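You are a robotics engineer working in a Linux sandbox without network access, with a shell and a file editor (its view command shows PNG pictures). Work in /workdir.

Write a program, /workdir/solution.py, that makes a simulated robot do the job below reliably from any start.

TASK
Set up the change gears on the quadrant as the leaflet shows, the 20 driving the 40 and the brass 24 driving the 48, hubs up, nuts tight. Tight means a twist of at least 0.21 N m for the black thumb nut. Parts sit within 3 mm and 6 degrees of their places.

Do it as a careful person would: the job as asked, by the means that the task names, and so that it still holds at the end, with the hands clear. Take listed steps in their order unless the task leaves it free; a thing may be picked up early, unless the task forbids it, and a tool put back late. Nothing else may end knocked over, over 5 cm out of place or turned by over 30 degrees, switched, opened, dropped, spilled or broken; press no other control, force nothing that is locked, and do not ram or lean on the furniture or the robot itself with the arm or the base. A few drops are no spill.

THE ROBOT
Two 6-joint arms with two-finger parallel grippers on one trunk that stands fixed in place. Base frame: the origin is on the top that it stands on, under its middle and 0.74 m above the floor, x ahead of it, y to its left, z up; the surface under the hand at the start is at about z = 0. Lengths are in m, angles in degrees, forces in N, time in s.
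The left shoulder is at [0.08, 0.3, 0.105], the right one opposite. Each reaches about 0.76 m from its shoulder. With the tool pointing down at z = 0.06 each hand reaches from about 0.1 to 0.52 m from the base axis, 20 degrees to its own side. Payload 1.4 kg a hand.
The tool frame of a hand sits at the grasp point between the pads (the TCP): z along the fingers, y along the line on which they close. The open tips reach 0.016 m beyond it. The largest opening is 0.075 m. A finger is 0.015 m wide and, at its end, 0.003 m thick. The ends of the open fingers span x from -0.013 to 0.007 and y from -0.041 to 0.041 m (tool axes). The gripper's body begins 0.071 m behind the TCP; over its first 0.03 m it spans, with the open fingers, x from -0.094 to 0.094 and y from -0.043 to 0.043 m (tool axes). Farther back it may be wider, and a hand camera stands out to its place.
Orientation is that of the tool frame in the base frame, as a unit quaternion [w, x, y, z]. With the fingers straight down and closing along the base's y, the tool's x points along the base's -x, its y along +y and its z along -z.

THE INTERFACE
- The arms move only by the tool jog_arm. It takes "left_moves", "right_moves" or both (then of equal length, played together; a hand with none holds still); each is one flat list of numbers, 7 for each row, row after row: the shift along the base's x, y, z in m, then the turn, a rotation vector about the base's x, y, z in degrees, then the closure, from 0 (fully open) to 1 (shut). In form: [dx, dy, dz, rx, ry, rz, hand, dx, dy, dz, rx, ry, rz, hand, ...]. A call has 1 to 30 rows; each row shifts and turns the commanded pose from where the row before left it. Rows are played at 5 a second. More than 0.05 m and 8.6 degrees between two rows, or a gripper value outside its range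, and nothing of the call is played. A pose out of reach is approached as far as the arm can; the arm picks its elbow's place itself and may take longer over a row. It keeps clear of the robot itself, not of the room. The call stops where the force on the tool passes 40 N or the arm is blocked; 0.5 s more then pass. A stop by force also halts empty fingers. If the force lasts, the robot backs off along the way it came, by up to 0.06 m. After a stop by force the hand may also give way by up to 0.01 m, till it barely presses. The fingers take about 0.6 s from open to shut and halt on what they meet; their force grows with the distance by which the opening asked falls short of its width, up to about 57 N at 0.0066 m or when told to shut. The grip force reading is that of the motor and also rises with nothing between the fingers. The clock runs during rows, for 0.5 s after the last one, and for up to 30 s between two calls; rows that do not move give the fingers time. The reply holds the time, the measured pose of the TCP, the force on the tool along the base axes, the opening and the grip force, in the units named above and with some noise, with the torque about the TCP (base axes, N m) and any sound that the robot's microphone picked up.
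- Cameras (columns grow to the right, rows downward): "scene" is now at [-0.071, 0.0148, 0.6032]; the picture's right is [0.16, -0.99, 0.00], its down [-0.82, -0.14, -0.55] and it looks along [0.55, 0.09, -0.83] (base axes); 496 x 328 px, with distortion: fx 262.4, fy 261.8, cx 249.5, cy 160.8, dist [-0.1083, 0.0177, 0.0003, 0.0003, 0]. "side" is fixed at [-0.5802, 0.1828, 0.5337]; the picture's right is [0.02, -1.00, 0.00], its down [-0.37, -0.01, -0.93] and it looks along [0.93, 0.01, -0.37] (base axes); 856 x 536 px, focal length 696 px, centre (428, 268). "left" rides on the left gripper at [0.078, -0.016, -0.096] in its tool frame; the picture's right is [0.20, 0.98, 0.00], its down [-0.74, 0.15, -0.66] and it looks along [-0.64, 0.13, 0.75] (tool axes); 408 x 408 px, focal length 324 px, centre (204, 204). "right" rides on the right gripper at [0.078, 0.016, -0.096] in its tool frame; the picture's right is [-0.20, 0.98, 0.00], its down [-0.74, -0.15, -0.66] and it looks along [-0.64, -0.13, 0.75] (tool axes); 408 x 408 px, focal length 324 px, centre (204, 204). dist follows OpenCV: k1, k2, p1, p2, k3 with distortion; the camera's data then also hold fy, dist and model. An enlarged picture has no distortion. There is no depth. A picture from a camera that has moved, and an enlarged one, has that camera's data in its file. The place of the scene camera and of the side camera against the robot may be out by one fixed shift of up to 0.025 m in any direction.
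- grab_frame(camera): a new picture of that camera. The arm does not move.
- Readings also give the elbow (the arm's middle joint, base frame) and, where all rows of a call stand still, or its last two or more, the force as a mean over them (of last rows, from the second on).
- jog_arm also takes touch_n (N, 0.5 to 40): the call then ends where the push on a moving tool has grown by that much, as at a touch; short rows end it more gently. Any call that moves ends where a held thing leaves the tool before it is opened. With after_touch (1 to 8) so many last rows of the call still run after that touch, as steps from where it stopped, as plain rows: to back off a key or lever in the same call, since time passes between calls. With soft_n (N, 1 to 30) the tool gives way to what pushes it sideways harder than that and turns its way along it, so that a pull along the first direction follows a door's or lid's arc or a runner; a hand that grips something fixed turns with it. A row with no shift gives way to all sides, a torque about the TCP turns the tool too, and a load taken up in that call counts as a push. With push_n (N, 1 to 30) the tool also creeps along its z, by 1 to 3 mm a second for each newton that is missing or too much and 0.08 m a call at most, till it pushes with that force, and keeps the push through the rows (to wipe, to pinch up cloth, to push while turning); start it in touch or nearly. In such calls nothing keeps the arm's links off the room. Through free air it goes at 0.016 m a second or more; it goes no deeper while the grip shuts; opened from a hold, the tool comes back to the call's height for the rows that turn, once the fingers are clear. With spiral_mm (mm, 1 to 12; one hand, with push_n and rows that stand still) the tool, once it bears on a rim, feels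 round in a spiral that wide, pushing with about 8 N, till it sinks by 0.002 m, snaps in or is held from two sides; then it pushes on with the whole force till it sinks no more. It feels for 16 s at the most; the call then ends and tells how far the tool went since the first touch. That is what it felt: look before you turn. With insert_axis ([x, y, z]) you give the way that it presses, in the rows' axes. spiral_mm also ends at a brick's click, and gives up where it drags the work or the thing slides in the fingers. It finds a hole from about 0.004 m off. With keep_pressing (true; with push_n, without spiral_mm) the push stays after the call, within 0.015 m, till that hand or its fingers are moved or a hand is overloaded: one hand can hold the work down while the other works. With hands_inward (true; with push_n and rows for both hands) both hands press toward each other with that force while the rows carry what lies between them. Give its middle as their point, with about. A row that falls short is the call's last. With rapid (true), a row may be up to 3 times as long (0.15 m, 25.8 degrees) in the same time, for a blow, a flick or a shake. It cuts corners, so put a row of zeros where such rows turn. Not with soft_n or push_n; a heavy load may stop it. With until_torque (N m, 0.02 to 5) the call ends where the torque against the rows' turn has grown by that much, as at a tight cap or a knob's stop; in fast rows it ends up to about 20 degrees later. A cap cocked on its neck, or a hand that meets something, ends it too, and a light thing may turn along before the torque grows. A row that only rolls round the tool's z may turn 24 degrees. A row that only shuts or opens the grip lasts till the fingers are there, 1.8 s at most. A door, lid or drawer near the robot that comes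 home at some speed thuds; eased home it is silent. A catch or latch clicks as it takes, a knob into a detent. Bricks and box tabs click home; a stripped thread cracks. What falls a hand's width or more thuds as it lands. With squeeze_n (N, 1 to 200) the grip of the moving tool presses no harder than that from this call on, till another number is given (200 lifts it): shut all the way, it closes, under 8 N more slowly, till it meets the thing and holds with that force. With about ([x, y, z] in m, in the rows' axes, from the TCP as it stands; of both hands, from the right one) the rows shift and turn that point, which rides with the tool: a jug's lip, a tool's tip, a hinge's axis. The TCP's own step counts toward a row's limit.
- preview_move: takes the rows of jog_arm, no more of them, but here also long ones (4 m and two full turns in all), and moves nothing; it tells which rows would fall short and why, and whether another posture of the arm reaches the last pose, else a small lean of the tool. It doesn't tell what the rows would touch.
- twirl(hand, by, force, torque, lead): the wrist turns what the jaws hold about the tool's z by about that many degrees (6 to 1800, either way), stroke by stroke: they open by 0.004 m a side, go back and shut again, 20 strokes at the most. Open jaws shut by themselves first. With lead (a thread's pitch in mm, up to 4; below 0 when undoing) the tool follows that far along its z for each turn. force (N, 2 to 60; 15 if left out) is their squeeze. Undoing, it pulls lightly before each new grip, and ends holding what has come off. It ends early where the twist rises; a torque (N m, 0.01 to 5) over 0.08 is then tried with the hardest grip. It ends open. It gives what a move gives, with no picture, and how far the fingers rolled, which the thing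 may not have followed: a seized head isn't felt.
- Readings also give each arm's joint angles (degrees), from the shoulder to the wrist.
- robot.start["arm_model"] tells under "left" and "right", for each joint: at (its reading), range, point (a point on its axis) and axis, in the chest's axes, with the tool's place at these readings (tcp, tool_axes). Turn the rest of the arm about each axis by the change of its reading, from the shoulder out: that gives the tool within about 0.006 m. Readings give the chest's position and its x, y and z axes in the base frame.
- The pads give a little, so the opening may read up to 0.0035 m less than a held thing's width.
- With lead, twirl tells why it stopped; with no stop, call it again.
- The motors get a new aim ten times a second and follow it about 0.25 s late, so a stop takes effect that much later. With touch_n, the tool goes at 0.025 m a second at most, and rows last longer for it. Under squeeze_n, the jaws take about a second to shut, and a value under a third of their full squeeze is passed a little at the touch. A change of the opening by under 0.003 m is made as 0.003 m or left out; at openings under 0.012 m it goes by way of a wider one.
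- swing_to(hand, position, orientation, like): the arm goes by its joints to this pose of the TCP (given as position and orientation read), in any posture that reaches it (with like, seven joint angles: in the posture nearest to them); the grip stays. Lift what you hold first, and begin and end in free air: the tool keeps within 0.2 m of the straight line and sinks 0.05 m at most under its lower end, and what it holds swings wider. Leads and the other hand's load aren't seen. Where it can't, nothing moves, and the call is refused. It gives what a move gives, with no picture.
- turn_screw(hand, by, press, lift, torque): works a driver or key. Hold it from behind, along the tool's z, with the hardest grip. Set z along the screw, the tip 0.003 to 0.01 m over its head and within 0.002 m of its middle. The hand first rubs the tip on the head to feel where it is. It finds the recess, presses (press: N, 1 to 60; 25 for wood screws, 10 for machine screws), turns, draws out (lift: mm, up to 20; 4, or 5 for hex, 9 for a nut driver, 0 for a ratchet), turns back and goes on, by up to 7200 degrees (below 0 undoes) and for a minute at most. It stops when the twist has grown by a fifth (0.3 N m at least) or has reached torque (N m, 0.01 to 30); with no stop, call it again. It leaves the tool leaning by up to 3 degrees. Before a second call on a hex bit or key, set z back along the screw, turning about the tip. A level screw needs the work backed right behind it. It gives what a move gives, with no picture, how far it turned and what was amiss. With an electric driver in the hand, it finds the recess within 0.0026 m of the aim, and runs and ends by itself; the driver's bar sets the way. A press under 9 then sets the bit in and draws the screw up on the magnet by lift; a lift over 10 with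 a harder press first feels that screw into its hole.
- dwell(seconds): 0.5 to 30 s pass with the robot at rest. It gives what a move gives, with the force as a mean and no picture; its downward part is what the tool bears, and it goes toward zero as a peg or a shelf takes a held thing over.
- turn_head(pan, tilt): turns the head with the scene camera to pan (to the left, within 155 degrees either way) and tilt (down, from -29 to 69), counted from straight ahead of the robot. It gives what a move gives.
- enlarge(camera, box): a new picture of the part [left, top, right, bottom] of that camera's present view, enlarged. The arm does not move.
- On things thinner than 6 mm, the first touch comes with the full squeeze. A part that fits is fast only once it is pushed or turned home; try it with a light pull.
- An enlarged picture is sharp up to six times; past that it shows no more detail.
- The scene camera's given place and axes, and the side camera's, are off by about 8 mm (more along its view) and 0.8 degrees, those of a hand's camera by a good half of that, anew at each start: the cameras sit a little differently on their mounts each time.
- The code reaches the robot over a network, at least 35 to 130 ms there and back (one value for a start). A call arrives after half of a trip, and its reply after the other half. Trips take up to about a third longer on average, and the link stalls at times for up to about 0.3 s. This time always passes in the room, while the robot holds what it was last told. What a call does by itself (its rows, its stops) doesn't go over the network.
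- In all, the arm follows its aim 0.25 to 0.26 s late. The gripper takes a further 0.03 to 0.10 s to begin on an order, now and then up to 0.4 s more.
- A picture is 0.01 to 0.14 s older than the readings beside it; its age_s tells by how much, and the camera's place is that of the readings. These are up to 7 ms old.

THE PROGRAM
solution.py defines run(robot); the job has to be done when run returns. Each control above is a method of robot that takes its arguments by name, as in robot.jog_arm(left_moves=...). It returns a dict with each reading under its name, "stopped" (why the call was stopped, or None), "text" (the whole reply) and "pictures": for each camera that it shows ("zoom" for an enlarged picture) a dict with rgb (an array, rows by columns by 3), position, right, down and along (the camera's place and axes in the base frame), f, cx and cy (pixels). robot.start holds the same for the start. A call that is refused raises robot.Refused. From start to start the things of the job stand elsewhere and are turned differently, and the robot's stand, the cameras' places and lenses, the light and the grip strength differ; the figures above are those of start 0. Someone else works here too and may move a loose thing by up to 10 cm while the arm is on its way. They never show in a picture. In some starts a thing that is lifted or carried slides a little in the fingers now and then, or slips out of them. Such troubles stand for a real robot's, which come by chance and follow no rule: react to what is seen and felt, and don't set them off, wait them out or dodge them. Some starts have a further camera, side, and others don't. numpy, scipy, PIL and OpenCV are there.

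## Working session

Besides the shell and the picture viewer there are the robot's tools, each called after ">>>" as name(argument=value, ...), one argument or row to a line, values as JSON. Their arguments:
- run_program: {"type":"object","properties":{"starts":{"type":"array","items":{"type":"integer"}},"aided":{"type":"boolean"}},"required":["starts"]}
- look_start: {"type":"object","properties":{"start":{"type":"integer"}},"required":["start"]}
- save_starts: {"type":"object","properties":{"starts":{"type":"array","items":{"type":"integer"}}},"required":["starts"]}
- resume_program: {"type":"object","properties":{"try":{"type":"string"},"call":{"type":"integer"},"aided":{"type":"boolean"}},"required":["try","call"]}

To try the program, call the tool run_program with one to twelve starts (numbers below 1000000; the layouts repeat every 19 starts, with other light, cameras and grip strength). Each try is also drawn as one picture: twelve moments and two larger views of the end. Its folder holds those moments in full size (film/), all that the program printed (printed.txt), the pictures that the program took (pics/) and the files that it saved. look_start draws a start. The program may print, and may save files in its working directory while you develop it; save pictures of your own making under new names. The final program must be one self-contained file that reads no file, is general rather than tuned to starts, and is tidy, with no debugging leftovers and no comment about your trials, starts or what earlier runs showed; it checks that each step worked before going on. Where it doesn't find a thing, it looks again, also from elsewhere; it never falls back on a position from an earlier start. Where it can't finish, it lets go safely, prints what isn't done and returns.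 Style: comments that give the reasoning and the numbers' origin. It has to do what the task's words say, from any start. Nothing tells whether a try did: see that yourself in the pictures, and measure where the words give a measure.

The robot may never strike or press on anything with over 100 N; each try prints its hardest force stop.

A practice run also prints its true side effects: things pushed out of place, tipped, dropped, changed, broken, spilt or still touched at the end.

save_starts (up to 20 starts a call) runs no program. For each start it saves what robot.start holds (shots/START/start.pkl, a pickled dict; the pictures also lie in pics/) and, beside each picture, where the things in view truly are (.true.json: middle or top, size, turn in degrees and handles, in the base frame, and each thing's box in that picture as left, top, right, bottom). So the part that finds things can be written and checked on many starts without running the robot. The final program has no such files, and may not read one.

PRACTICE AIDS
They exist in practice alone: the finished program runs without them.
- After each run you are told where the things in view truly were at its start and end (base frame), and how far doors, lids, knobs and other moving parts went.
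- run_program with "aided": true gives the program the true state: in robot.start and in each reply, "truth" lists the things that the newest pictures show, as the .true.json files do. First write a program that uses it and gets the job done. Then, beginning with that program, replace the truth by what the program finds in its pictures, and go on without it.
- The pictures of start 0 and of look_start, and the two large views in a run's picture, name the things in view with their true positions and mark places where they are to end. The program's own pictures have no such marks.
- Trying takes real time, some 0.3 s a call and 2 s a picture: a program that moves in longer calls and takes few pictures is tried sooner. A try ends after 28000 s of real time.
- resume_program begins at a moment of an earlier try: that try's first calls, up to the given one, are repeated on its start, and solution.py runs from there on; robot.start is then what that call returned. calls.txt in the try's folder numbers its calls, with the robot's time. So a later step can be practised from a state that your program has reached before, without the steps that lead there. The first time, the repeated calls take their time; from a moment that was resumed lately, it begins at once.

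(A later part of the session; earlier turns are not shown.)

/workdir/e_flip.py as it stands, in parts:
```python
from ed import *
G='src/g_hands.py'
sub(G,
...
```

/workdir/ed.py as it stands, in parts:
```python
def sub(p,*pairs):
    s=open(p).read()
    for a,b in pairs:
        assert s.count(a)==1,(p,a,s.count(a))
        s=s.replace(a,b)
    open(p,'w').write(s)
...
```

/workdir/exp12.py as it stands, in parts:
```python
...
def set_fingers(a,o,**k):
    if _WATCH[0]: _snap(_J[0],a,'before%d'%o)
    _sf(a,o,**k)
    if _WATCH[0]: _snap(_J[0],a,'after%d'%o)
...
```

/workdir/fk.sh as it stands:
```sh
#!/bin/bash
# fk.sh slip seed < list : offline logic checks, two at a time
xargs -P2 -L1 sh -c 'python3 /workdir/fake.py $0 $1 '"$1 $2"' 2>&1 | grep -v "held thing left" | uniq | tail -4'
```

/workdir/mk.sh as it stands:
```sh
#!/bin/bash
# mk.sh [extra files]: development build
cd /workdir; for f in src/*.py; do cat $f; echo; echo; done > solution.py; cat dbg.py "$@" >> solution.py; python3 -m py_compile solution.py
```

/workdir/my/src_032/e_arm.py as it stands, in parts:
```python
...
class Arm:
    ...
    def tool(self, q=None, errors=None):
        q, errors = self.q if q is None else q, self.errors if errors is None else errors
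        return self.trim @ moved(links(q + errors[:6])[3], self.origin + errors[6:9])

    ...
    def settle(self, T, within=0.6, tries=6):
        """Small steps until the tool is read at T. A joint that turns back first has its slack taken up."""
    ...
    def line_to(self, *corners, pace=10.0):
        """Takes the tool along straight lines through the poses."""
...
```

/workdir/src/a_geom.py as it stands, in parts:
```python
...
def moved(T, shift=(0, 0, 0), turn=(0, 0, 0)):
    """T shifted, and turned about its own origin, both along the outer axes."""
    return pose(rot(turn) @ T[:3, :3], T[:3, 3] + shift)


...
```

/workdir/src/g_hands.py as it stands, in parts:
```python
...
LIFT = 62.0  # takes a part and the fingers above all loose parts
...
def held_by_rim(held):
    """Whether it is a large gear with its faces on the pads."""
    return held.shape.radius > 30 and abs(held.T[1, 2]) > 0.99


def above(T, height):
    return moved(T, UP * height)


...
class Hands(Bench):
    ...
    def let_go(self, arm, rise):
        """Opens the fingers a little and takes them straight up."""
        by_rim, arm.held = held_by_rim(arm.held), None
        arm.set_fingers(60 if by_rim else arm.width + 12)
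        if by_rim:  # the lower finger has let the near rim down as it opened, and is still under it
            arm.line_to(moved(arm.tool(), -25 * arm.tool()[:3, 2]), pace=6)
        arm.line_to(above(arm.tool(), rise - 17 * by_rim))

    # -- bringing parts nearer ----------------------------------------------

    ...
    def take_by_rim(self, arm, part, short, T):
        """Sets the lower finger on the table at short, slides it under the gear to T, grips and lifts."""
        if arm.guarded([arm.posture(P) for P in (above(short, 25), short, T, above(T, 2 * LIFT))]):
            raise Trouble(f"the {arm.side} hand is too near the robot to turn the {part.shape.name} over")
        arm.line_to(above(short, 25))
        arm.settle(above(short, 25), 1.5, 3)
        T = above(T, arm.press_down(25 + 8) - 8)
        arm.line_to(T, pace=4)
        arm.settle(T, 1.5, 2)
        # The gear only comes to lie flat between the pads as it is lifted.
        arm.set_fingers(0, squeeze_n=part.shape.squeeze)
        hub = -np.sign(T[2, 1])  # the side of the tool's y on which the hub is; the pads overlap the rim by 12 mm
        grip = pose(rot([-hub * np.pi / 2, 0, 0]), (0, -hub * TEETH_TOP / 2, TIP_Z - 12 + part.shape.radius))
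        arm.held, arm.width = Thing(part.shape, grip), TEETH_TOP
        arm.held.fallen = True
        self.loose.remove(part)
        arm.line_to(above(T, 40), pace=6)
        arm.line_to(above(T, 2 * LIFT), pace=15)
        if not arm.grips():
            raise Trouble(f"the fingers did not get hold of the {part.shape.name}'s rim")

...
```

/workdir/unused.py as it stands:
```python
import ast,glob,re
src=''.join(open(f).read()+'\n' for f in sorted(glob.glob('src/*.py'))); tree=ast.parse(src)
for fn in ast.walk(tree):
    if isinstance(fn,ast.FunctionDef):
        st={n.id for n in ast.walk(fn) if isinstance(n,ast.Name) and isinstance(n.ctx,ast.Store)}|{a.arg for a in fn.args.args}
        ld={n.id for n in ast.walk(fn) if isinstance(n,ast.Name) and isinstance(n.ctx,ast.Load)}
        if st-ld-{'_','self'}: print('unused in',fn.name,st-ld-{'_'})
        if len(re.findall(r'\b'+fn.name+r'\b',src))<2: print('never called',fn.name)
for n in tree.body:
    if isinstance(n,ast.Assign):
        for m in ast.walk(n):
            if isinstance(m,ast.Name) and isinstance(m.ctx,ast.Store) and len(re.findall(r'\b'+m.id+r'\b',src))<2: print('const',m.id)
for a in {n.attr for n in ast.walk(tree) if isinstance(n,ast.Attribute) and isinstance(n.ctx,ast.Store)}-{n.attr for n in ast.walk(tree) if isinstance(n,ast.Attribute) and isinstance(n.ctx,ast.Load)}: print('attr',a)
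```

```bash
cd /workdir; grep -v "  v[0-9]\|  key\|examine ->\|inspect\|free_hand" runs/035_start303/log.txt | cut -c1-200 | head -70
```

```text
[403] ===== 40-tooth gear B t 754.1
[405] PREVIEW 1 0 every row is in reach
[408] plan -> None
[436] calibrate -> ('right', [-0.4, 0.1, 0.3, -0.2, 1.8, -1.5], [-25.9, -11.4, -3.2, -6.1, -1.3, 0.5], [0.18, 0.21, 0.02], 'resid', [[0.8, 0.1, 0.4, -0.2, -0.1, -0.2], [-0.8, -0.8, 2.6, -0.2, -0.3, 0.
[442] measure_fallen -> (True, '40-tooth gear', [274.0, 258.0, 10.0], 'tilt', 180, 'bottom', 0.0, True, 'true', [([385.0, 228.0, 48.0], 0), ([292.0, 275.0, 10.0], 180)])
[442] take_by_rim right [274.2, 258.3, 10.1] pitch 60 [82.0, 48.0, 85.0, -5.0, 33.0, -65.0]
[456] press_down -> ('depth 33.0 left 9.6', [234.8, 224.4, 22.0], [-0.7, -0.5, 0.6])
[462] rim held 10.9 [-8.0, -12.6, -44.7, -8.2, 3.8, 1.3]
[463] free_spots right left 5
[482] press_down -> ('depth 57.0 left 8.7', [414.2, 94.0, 26.2], [-0.8, -0.3, -3.4])
[485] put_down -> ([414.2, 94.0, 0.0], 138, 'tilt', 0, True)
[489] plan -> None
[489] PRINT Trouble: the 40-tooth gear is still out of reach
[493] ===== 40-tooth gear B t 952.7
[500] plan -> None
[506] measure_fallen -> (True, '40-tooth gear', [415.0, 84.0, 10.0], 'tilt', 179, 'bottom', 0.0, True, 'true', [([385.0, 228.0, 48.0], 0), ([430.0, 106.0, 10.0], 180)])
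[506] take_by_rim left [414.8, 84.0, 10.2] pitch 45 [-49.0, 40.0, 84.0, 54.0, -43.0, -0.0]
[518] press_down -> ('depth 33.0 left 8.9', [374.3, 47.8, 22.9], [-1.9, 1.0, 1.4])
[524] rim held 10.9 [-11.3, -10.1, -18.8, -4.0, 4.9, 0.9]
[525] free_spots left left 63
[543] press_down -> ('depth 57.0 left 14.3', [396.1, 389.8, 32.3], [0.7, -0.2, -4.6])
[546] put_down -> ([396.1, 389.8, 0.0], -55, 'tilt', 0, True)
[546] plan -> None
[546] PRINT Trouble: the 40-tooth gear is still out of reach
[550] ===== 40-tooth gear B t 1089.9
[555] plan -> None
[561] measure_fallen -> (True, '40-tooth gear', [395.0, 395.0, 10.0], 'tilt', 179, 'bottom', 0.0, True, 'true', [([385.0, 228.0, 48.0], 0), ([411.0, 411.0, 10.0], 180)])
[561] take_by_rim left [394.9, 394.6, 10.3] pitch 60 [49.0, 30.0, 112.0, 35.0, 62.0, -4.0]
[572] press_down -> ('depth 33.0 left 8.6', [353.4, 429.6, 22.7], [-0.9, 1.6, 2.3])
[578] rim held 10.9 [-8.5, 6.3, -22.5, 3.3, 5.3, -0.4]
[579] free_spots left left 65
[596] press_down -> ('depth 57.0 left 10.4', [368.2, 415.3, 28.3], [-1.3, -0.6, -3.5])
[599] put_down -> ([368.2, 415.3, 0.0], 50, 'tilt', 0, True)
[599] plan -> None
[599] PRINT Trouble: the 40-tooth gear is still out of reach
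[603] ===== 40-tooth gear B t 1203.4
[609] plan -> None
[616] measure_fallen -> (True, '40-tooth gear', [368.0, 417.0, 10.0], 'tilt', 179, 'bottom', 0.0, True, 'true', [([385.0, 228.0, 48.0], 0), ([381.0, 433.0, 10.0], 180)])
[616] take_by_rim left [367.9, 416.7, 10.3] pitch 60 [55.0, 32.0, 108.0, 46.0, 62.0, 8.0]
[627] press_down -> ('depth 33.0 left 12.0', [326.7, 452.4, 25.0], [-1.4, -0.6, 0.8])
[631] rim held 10.9 [-6.6, 6.5, -12.8, 3.5, 3.9, -1.2]
[632] free_spots left left 65
[651] press_down -> ('depth 57.0 left 5.2', [340.8, 433.1, 25.7], [-0.2, -0.3, -3.1])
[654] put_down -> ([340.8, 433.1, 0.0], 94, 'tilt', 0, True)
[654] plan -> None
[654] PRINT Trouble: the 40-tooth gear is still out of reach
[658] ===== 40-tooth gear B t 1340.6
[664] plan -> None
[671] measure_fallen -> (True, '40-tooth gear', [334.0, 432.0, 10.0], 'tilt', 178, 'bottom', 0.0, True, 'true', [([385.0, 228.0, 48.0], 0), ([350.0, 448.0, 10.0], 180)])
[671] take_by_rim left [334.3, 432.5, 10.4] pitch 60 [62.0, 25.0, 119.0, 38.0, 62.0, 3.0]
[682] press_down -> ('depth 33.0 left 8.2', [288.8, 460.5, 22.7], [0.2, 0.5, 1.5])
[686] rim held 10.9 [-8.3, 6.7, -18.7, 3.6, 5.1, -0.5]
[687] free_spots left left 66
[707] press_down -> ('depth 57.0 left 11.2', [340.4, 428.6, 28.7], [-1.5, 0.2, -3.2])
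[710] put_down -> ([340.4, 428.6, 0.0], 175, 'tilt', 0, True)
[710] plan -> None
[710] PRINT Trouble: the 40-tooth gear is still out of reach
[714] ===== 40-tooth gear B t 1488.9
[719] plan -> ('40-tooth gear', [340.4, 428.6, 0.0], 175, False, 'left', 'direct', False, 'q', [27.0, 18.0, 106.0, 47.0, 2.0, 2.0], 'pitch', 8, 'lean', 8)
[725] measure_fallen -> (True, '40-tooth gear', [339.0, 437.0, 10.0], 'tilt', 0, 'bottom', 0.0, False, 'true', [([385.0, 228.0, 48.0], 0)])
[725] plan -> ('40-tooth gear', [338.7, 436.7, 0.0], 69, True, 'left', 'direct', True, 'q', [26.0, 16.0, 107.0, 53.0, 9.0, 69.0], 'pitch', 8, 'lean', 8)
[731] plan -> ('40-tooth gear', [339.8, 434.5, 0.0], 68, True, 'left', 'direct', True, 'q', [26.0, 16.0, 107.0, 53.0, 9.0, 69.0], 'pitch', 8, 'lean', 8)
[742] take -> ('opening', 30.4, 'held', [1.2, -0.1, 25.7], 'tilt', np.float64(8.5))
[742] Traceback (most recent call last):
  File "solution.py", line 2541, in run
    b.insist(b.step,shape,stud,[x for x in STEPS[:b.done] if x[1]==stud].__len__()); b.done+=1
    ~~~~~~~~^^^^^^^^^^^^^^^^^^^^^^^^^^^^^^^^^^^^^^^^^^^^^^^^^^^^^^^^^^^^^^^^^^^^^^^
  File "solution.py", line 2373, in insist
    return action(*arguments)
  File "solution.py", line 2528, in step
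```

```bash
cd /workdir && python3 - <<'EOF'
from ed import *
sub('src/g_hands.py',
('''        arm.line_to(above(T, 2 * LIFT), pace=15)
''','''        arm.line_to(above(T, 2 * LIFT), pace=15)
        arm.settle(above(T, 2 * LIFT), 4, 2)
'''),
('''        """Opens the fingers a little and takes them straight up."""
        by_rim, arm.held = held_by_rim(arm.held), None
        arm.set_fingers(60 if by_rim else arm.width + 12)
        if by_rim:  # the lower finger has let the near rim down as it opened, and is still under it
            arm.line_to(moved(arm.tool(), -25 * arm.tool()[:3, 2]), pace=6)
        arm.line_to(above(arm.tool(), rise - 17 * by_rim))
''','''        """Opens the fingers a little and takes them straight up."""
        by_rim, arm.held = held_by_rim(arm.held), None
        arm.set_fingers(60 if by_rim else arm.width + 12)
        T = arm.tool()
        if by_rim:  # the lower finger has let the near rim down as it opened, and is still under it
            arm.line_to(moved(T, -25 * T[:3, 2]), pace=6)
        arm.line_to(above(T, rise))
'''))
EOF
cat runs/03[02]_start*/printed.txt | sed 's/row [0-9]*/row N/; s/stud [ABC]/stud X/' | sort | uniq -c | sort -rn | cut -c1-150; grep -B4 "check_grip TROUBLE\|take TROUBLE the .* not seen\|take_aim TROUBLE the .* not seen in" runs/03[02]_start*/log.txt | cut -c1-190 | head -50
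```

```text
     22 The change gears are set up and the nuts are tight.
     13 Trouble: neither hand can get at the nut
      5 Trouble: the left arm stopped in row N (left hand): the held thing left the tool; the commanded pose is now the measured one
      3 Trouble: the fingers did not get hold of the 20-tooth gear
      3 Trouble: the 40-tooth gear needs the other hand
      3 Trouble: no 40-tooth gear was found
      3 Trouble: neither hand can get at the 40-tooth gear
      2 Trouble: the nut needs the other hand
      2 Trouble: the nut is not where it was
      2 Trouble: the bush is not where it was
      2 Trouble: the 20-tooth gear is not where it was
      2 Stopped: all attempts at one step failed
      1 Trouble: the nut is not seen in the hand
      1 Trouble: the left arm fell short of its way
      1 Trouble: the fingers did not get hold of the nut
      1 Trouble: the fingers did not get hold of the 40-tooth gear
      1 Trouble: the 40-tooth gear sits too badly in the hand
      1 Trouble: the 40-tooth gear is not where it was
      1 Trouble: the 40-tooth gear is not seen in the hand
      1 Trouble: the 20-tooth gear sticks on stud X
      1 Trouble: the 20-tooth gear is not seen in the hand
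      1 Trouble: something is in the way on the table
      1 Trouble: can't multiply sequence by non-int of type 'numpy.bool'
      1 Not done: nut on stud X, nut on stud C
      1 Not done: 40-tooth gear on stud X, spacer on stud A, 24-tooth gear on stud B, 48-tooth gear on stud C, washer on stud A, washer on stud B, was
runs/030_start258/log.txt-[315]   key 34.5 best 35 0.41 rival 0.11 az -151
runs/030_start258/log.txt-[315] examine -> ('trim', [5.3, 2.0, -3.1])
runs/030_start258/log.txt-[315] plan -> ('20-tooth gear', [564.1, 302.6, 0.0], 35, True, 'left', 'direct', False, 'q', [0.0, 45.0, 63.0, 57.0, 1.0, 2.0], 'pitch', 16, 'lean', 16)
runs/030_start258/log.txt-[326] NOGRIP 33.8 30.0 at [560.9, 302.9, 86.9]
runs/030_start258/log.txt:[326] take TROUBLE the 20-tooth gear is not seen in the hand
--
runs/032_start269/log.txt-[1100] examine -> ('trim', [-0.2, 2.4, -3.7])
runs/032_start269/log.txt-[1100] plan -> ('nut', [88.7, -12.7, 0.0], 0, False, 'left', 'direct', False, 'q', [-73.0, 35.0, 89.0, 65.0, 22.0, -53.0], 'pitch', 25, 'lean', -25)
runs/032_start269/log.txt-[1112]   v152 nut share 0.23 [0.2, 0.3, -1.0, -0.1, -2.3, -0.2] sd [0.6, 0.1, 0.8, 0.4, 0.4, 0.6] rng -1.7 0.1s
runs/032_start269/log.txt-[1112]   v153 nut share 0.25 [-0.6, 0.3, -3.1, -0.1, -8.5, -0.1] sd [1.0, 0.2, 1.3, 0.4, 0.5, 0.6] rng -0.4 0.1s
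runs/032_start269/log.txt:[1112] take TROUBLE the nut is not seen in the hand
--
runs/032_start303/log.txt-[357]   v80 40-tooth share 0.14 [-2.7, -2.3, -1.9, 0.0, 5.7, 0.0] sd [0.4, 0.1, 0.6, 0.1, 0.1, 0.1] rng -0.0 0.1s
runs/032_start303/log.txt-[358]   v81 plate share 0.54 [0.4, -0.1, 0.4, 0.2, 0.8, -0.2] sd [0.3, 0.3, 0.4, 0.0, 0.0, 0.0] rng -0.0 1.2s
runs/032_start303/log.txt-[362]   v82 40-tooth share 0.21 [0.8, -0.5, 0.6, 0.5, 0.9, -0.9] sd [0.3, 0.1, 0.5, 0.1, 0.1, 0.1] rng -0.1 0.8s
runs/032_start303/log.txt-[362]   v83 40-tooth share 0.13 [-2.5, 1.6, -2.6, 0.3, 9.2, 0.1] sd [0.4, 0.1, 0.6, 0.2, 0.1, 0.1] rng 0.0 0.3s
runs/032_start303/log.txt:[362] take_aim TROUBLE the 40-tooth gear is not seen in the hand
```

```bash
cd /workdir && grep -B6 -m1 "PRINT Trouble: the left arm fell short" runs/03[02]_start*/log.txt | grep -v "  v[0-9]" | cut -c1-220; grep -B5 -m1 "PRINT Trouble: the fingers did not get hold of the 20" runs/03[02]_start*/log.txt | grep -v "  v[0-9]" | cut -c1-220; grep -l "needs the other" runs/03[02]_start*/printed.txt; ./mk.sh; python3 unused.py; awk 'length>120{print FILENAME": "FNR}' src/*.py; (time (sed -n '2p;15p' my/firsts.txt | ./fk.sh 0.015 3)) 2>&1 | tail -8 | cut -c1-200
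```

```text
runs/032_start303/log.txt-[414] measure_fallen -> (True, '40-tooth gear', [276.0, 256.0, 10.0], 'tilt', 180, 'bottom', 0.0, True, 'true', [])
runs/032_start303/log.txt-[414] examine -> ('trim', [-1.9, 0.7, -0.2])
runs/032_start303/log.txt-[421] press_down -> ('depth 16.0 left -0.8', [268.4, 254.1, 37.9], [0.1, -1.3, 0.8])
runs/032_start303/log.txt-[430] drag TROUBLE the left arm fell short of its way
runs/032_start303/log.txt:[430] PRINT Trouble: the left arm fell short of its way
runs/030_start258/log.txt-[363]   key 45.9 best 46 0.44 rival 0.06 az -49
runs/030_start258/log.txt-[363] examine -> ('trim', [0.0, 0.0, -3.0])
runs/030_start258/log.txt-[363] plan -> ('20-tooth gear', [403.0, 360.7, 0.0], 46, True, 'left', 'direct', True, 'q', [12.0, 18.0, 104.0, 62.0, 16.0, 104.0], 'pitch', 16, 'lean', 16)
runs/030_start258/log.txt-[370] SHUT 31 0.0 32.3 [402.5, 363.5, 24.3] [0.1, -0.4, 0.1]
runs/030_start258/log.txt-[372] take TROUBLE the fingers did not get hold of the 20-tooth gear
runs/030_start258/log.txt:[372] PRINT Trouble: the fingers did not get hold of the 20-tooth gear
--
runs/030_start260/log.txt-[228]   key 162.1 best 162 0.53 rival 0.07 az -4
runs/030_start260/log.txt-[228] examine -> ('trim', [2.9, 2.2, -3.0])
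runs/030_start260/log.txt-[228] plan -> ('20-tooth gear', [530.4, 137.4, 0.0], 162, True, 'left', 'direct', True, 'q', [-21.0, 46.0, 60.0, 54.0, 1.0, -1.0], 'pitch', 16, 'lean', 16)
runs/030_start260/log.txt-[238] SHUT 31 0.0 20.6 [528.2, 138.0, 29.6] [0.9, 0.1, 0.2]
runs/030_start260/log.txt-[240] take TROUBLE the fingers did not get hold of the 20-tooth gear
runs/030_start260/log.txt:[240] PRINT Trouble: the fingers did not get hold of the 20-tooth gear
--
runs/032_start267/log.txt-[217]   key -132.3 best -132 0.34 rival 0.21 az 4
runs/032_start267/log.txt-[217] examine -> ('trim', [7.9, 0.3, -1.9])
runs/032_start267/log.txt-[217] plan -> ('20-tooth gear', [466.9, 568.1, 0.0], -132, True, 'left', 'direct', True, 'q', [32.0, 42.0, 68.0, 52.0, 1.0, -1.0], 'pitch', 16, 'lean', 16)
runs/032_start267/log.txt-[227] SHUT 31 43.1 31.0 [463.6, 565.8, 24.2] [1.2, 1.0, 0.2]
runs/032_start267/log.txt-[229] take TROUBLE the fingers did not get hold of the 20-tooth gear
runs/032_start267/log.txt:[229] PRINT Trouble: the fingers did not get hold of the 20-tooth gear
runs/030_start265/printed.txt
runs/032_start303/printed.txt
never called run
022_start154 done 15 t 2362 calls 1063 relays 8 right 1 drags 1 limits 0 drops 3 troubles 3
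020_start136 done 15 t 2501 calls 1125 relays 8 right 2 drags 0 limits 0 drops 4 troubles 4

real	1m15.103s
user	2m23.914s
sys	0m0.161s
```

```bash
cd /workdir && rm -rf my/src_036 && cp -r src my/src_036 && ./mk.sh
```

```text
(no output)
```

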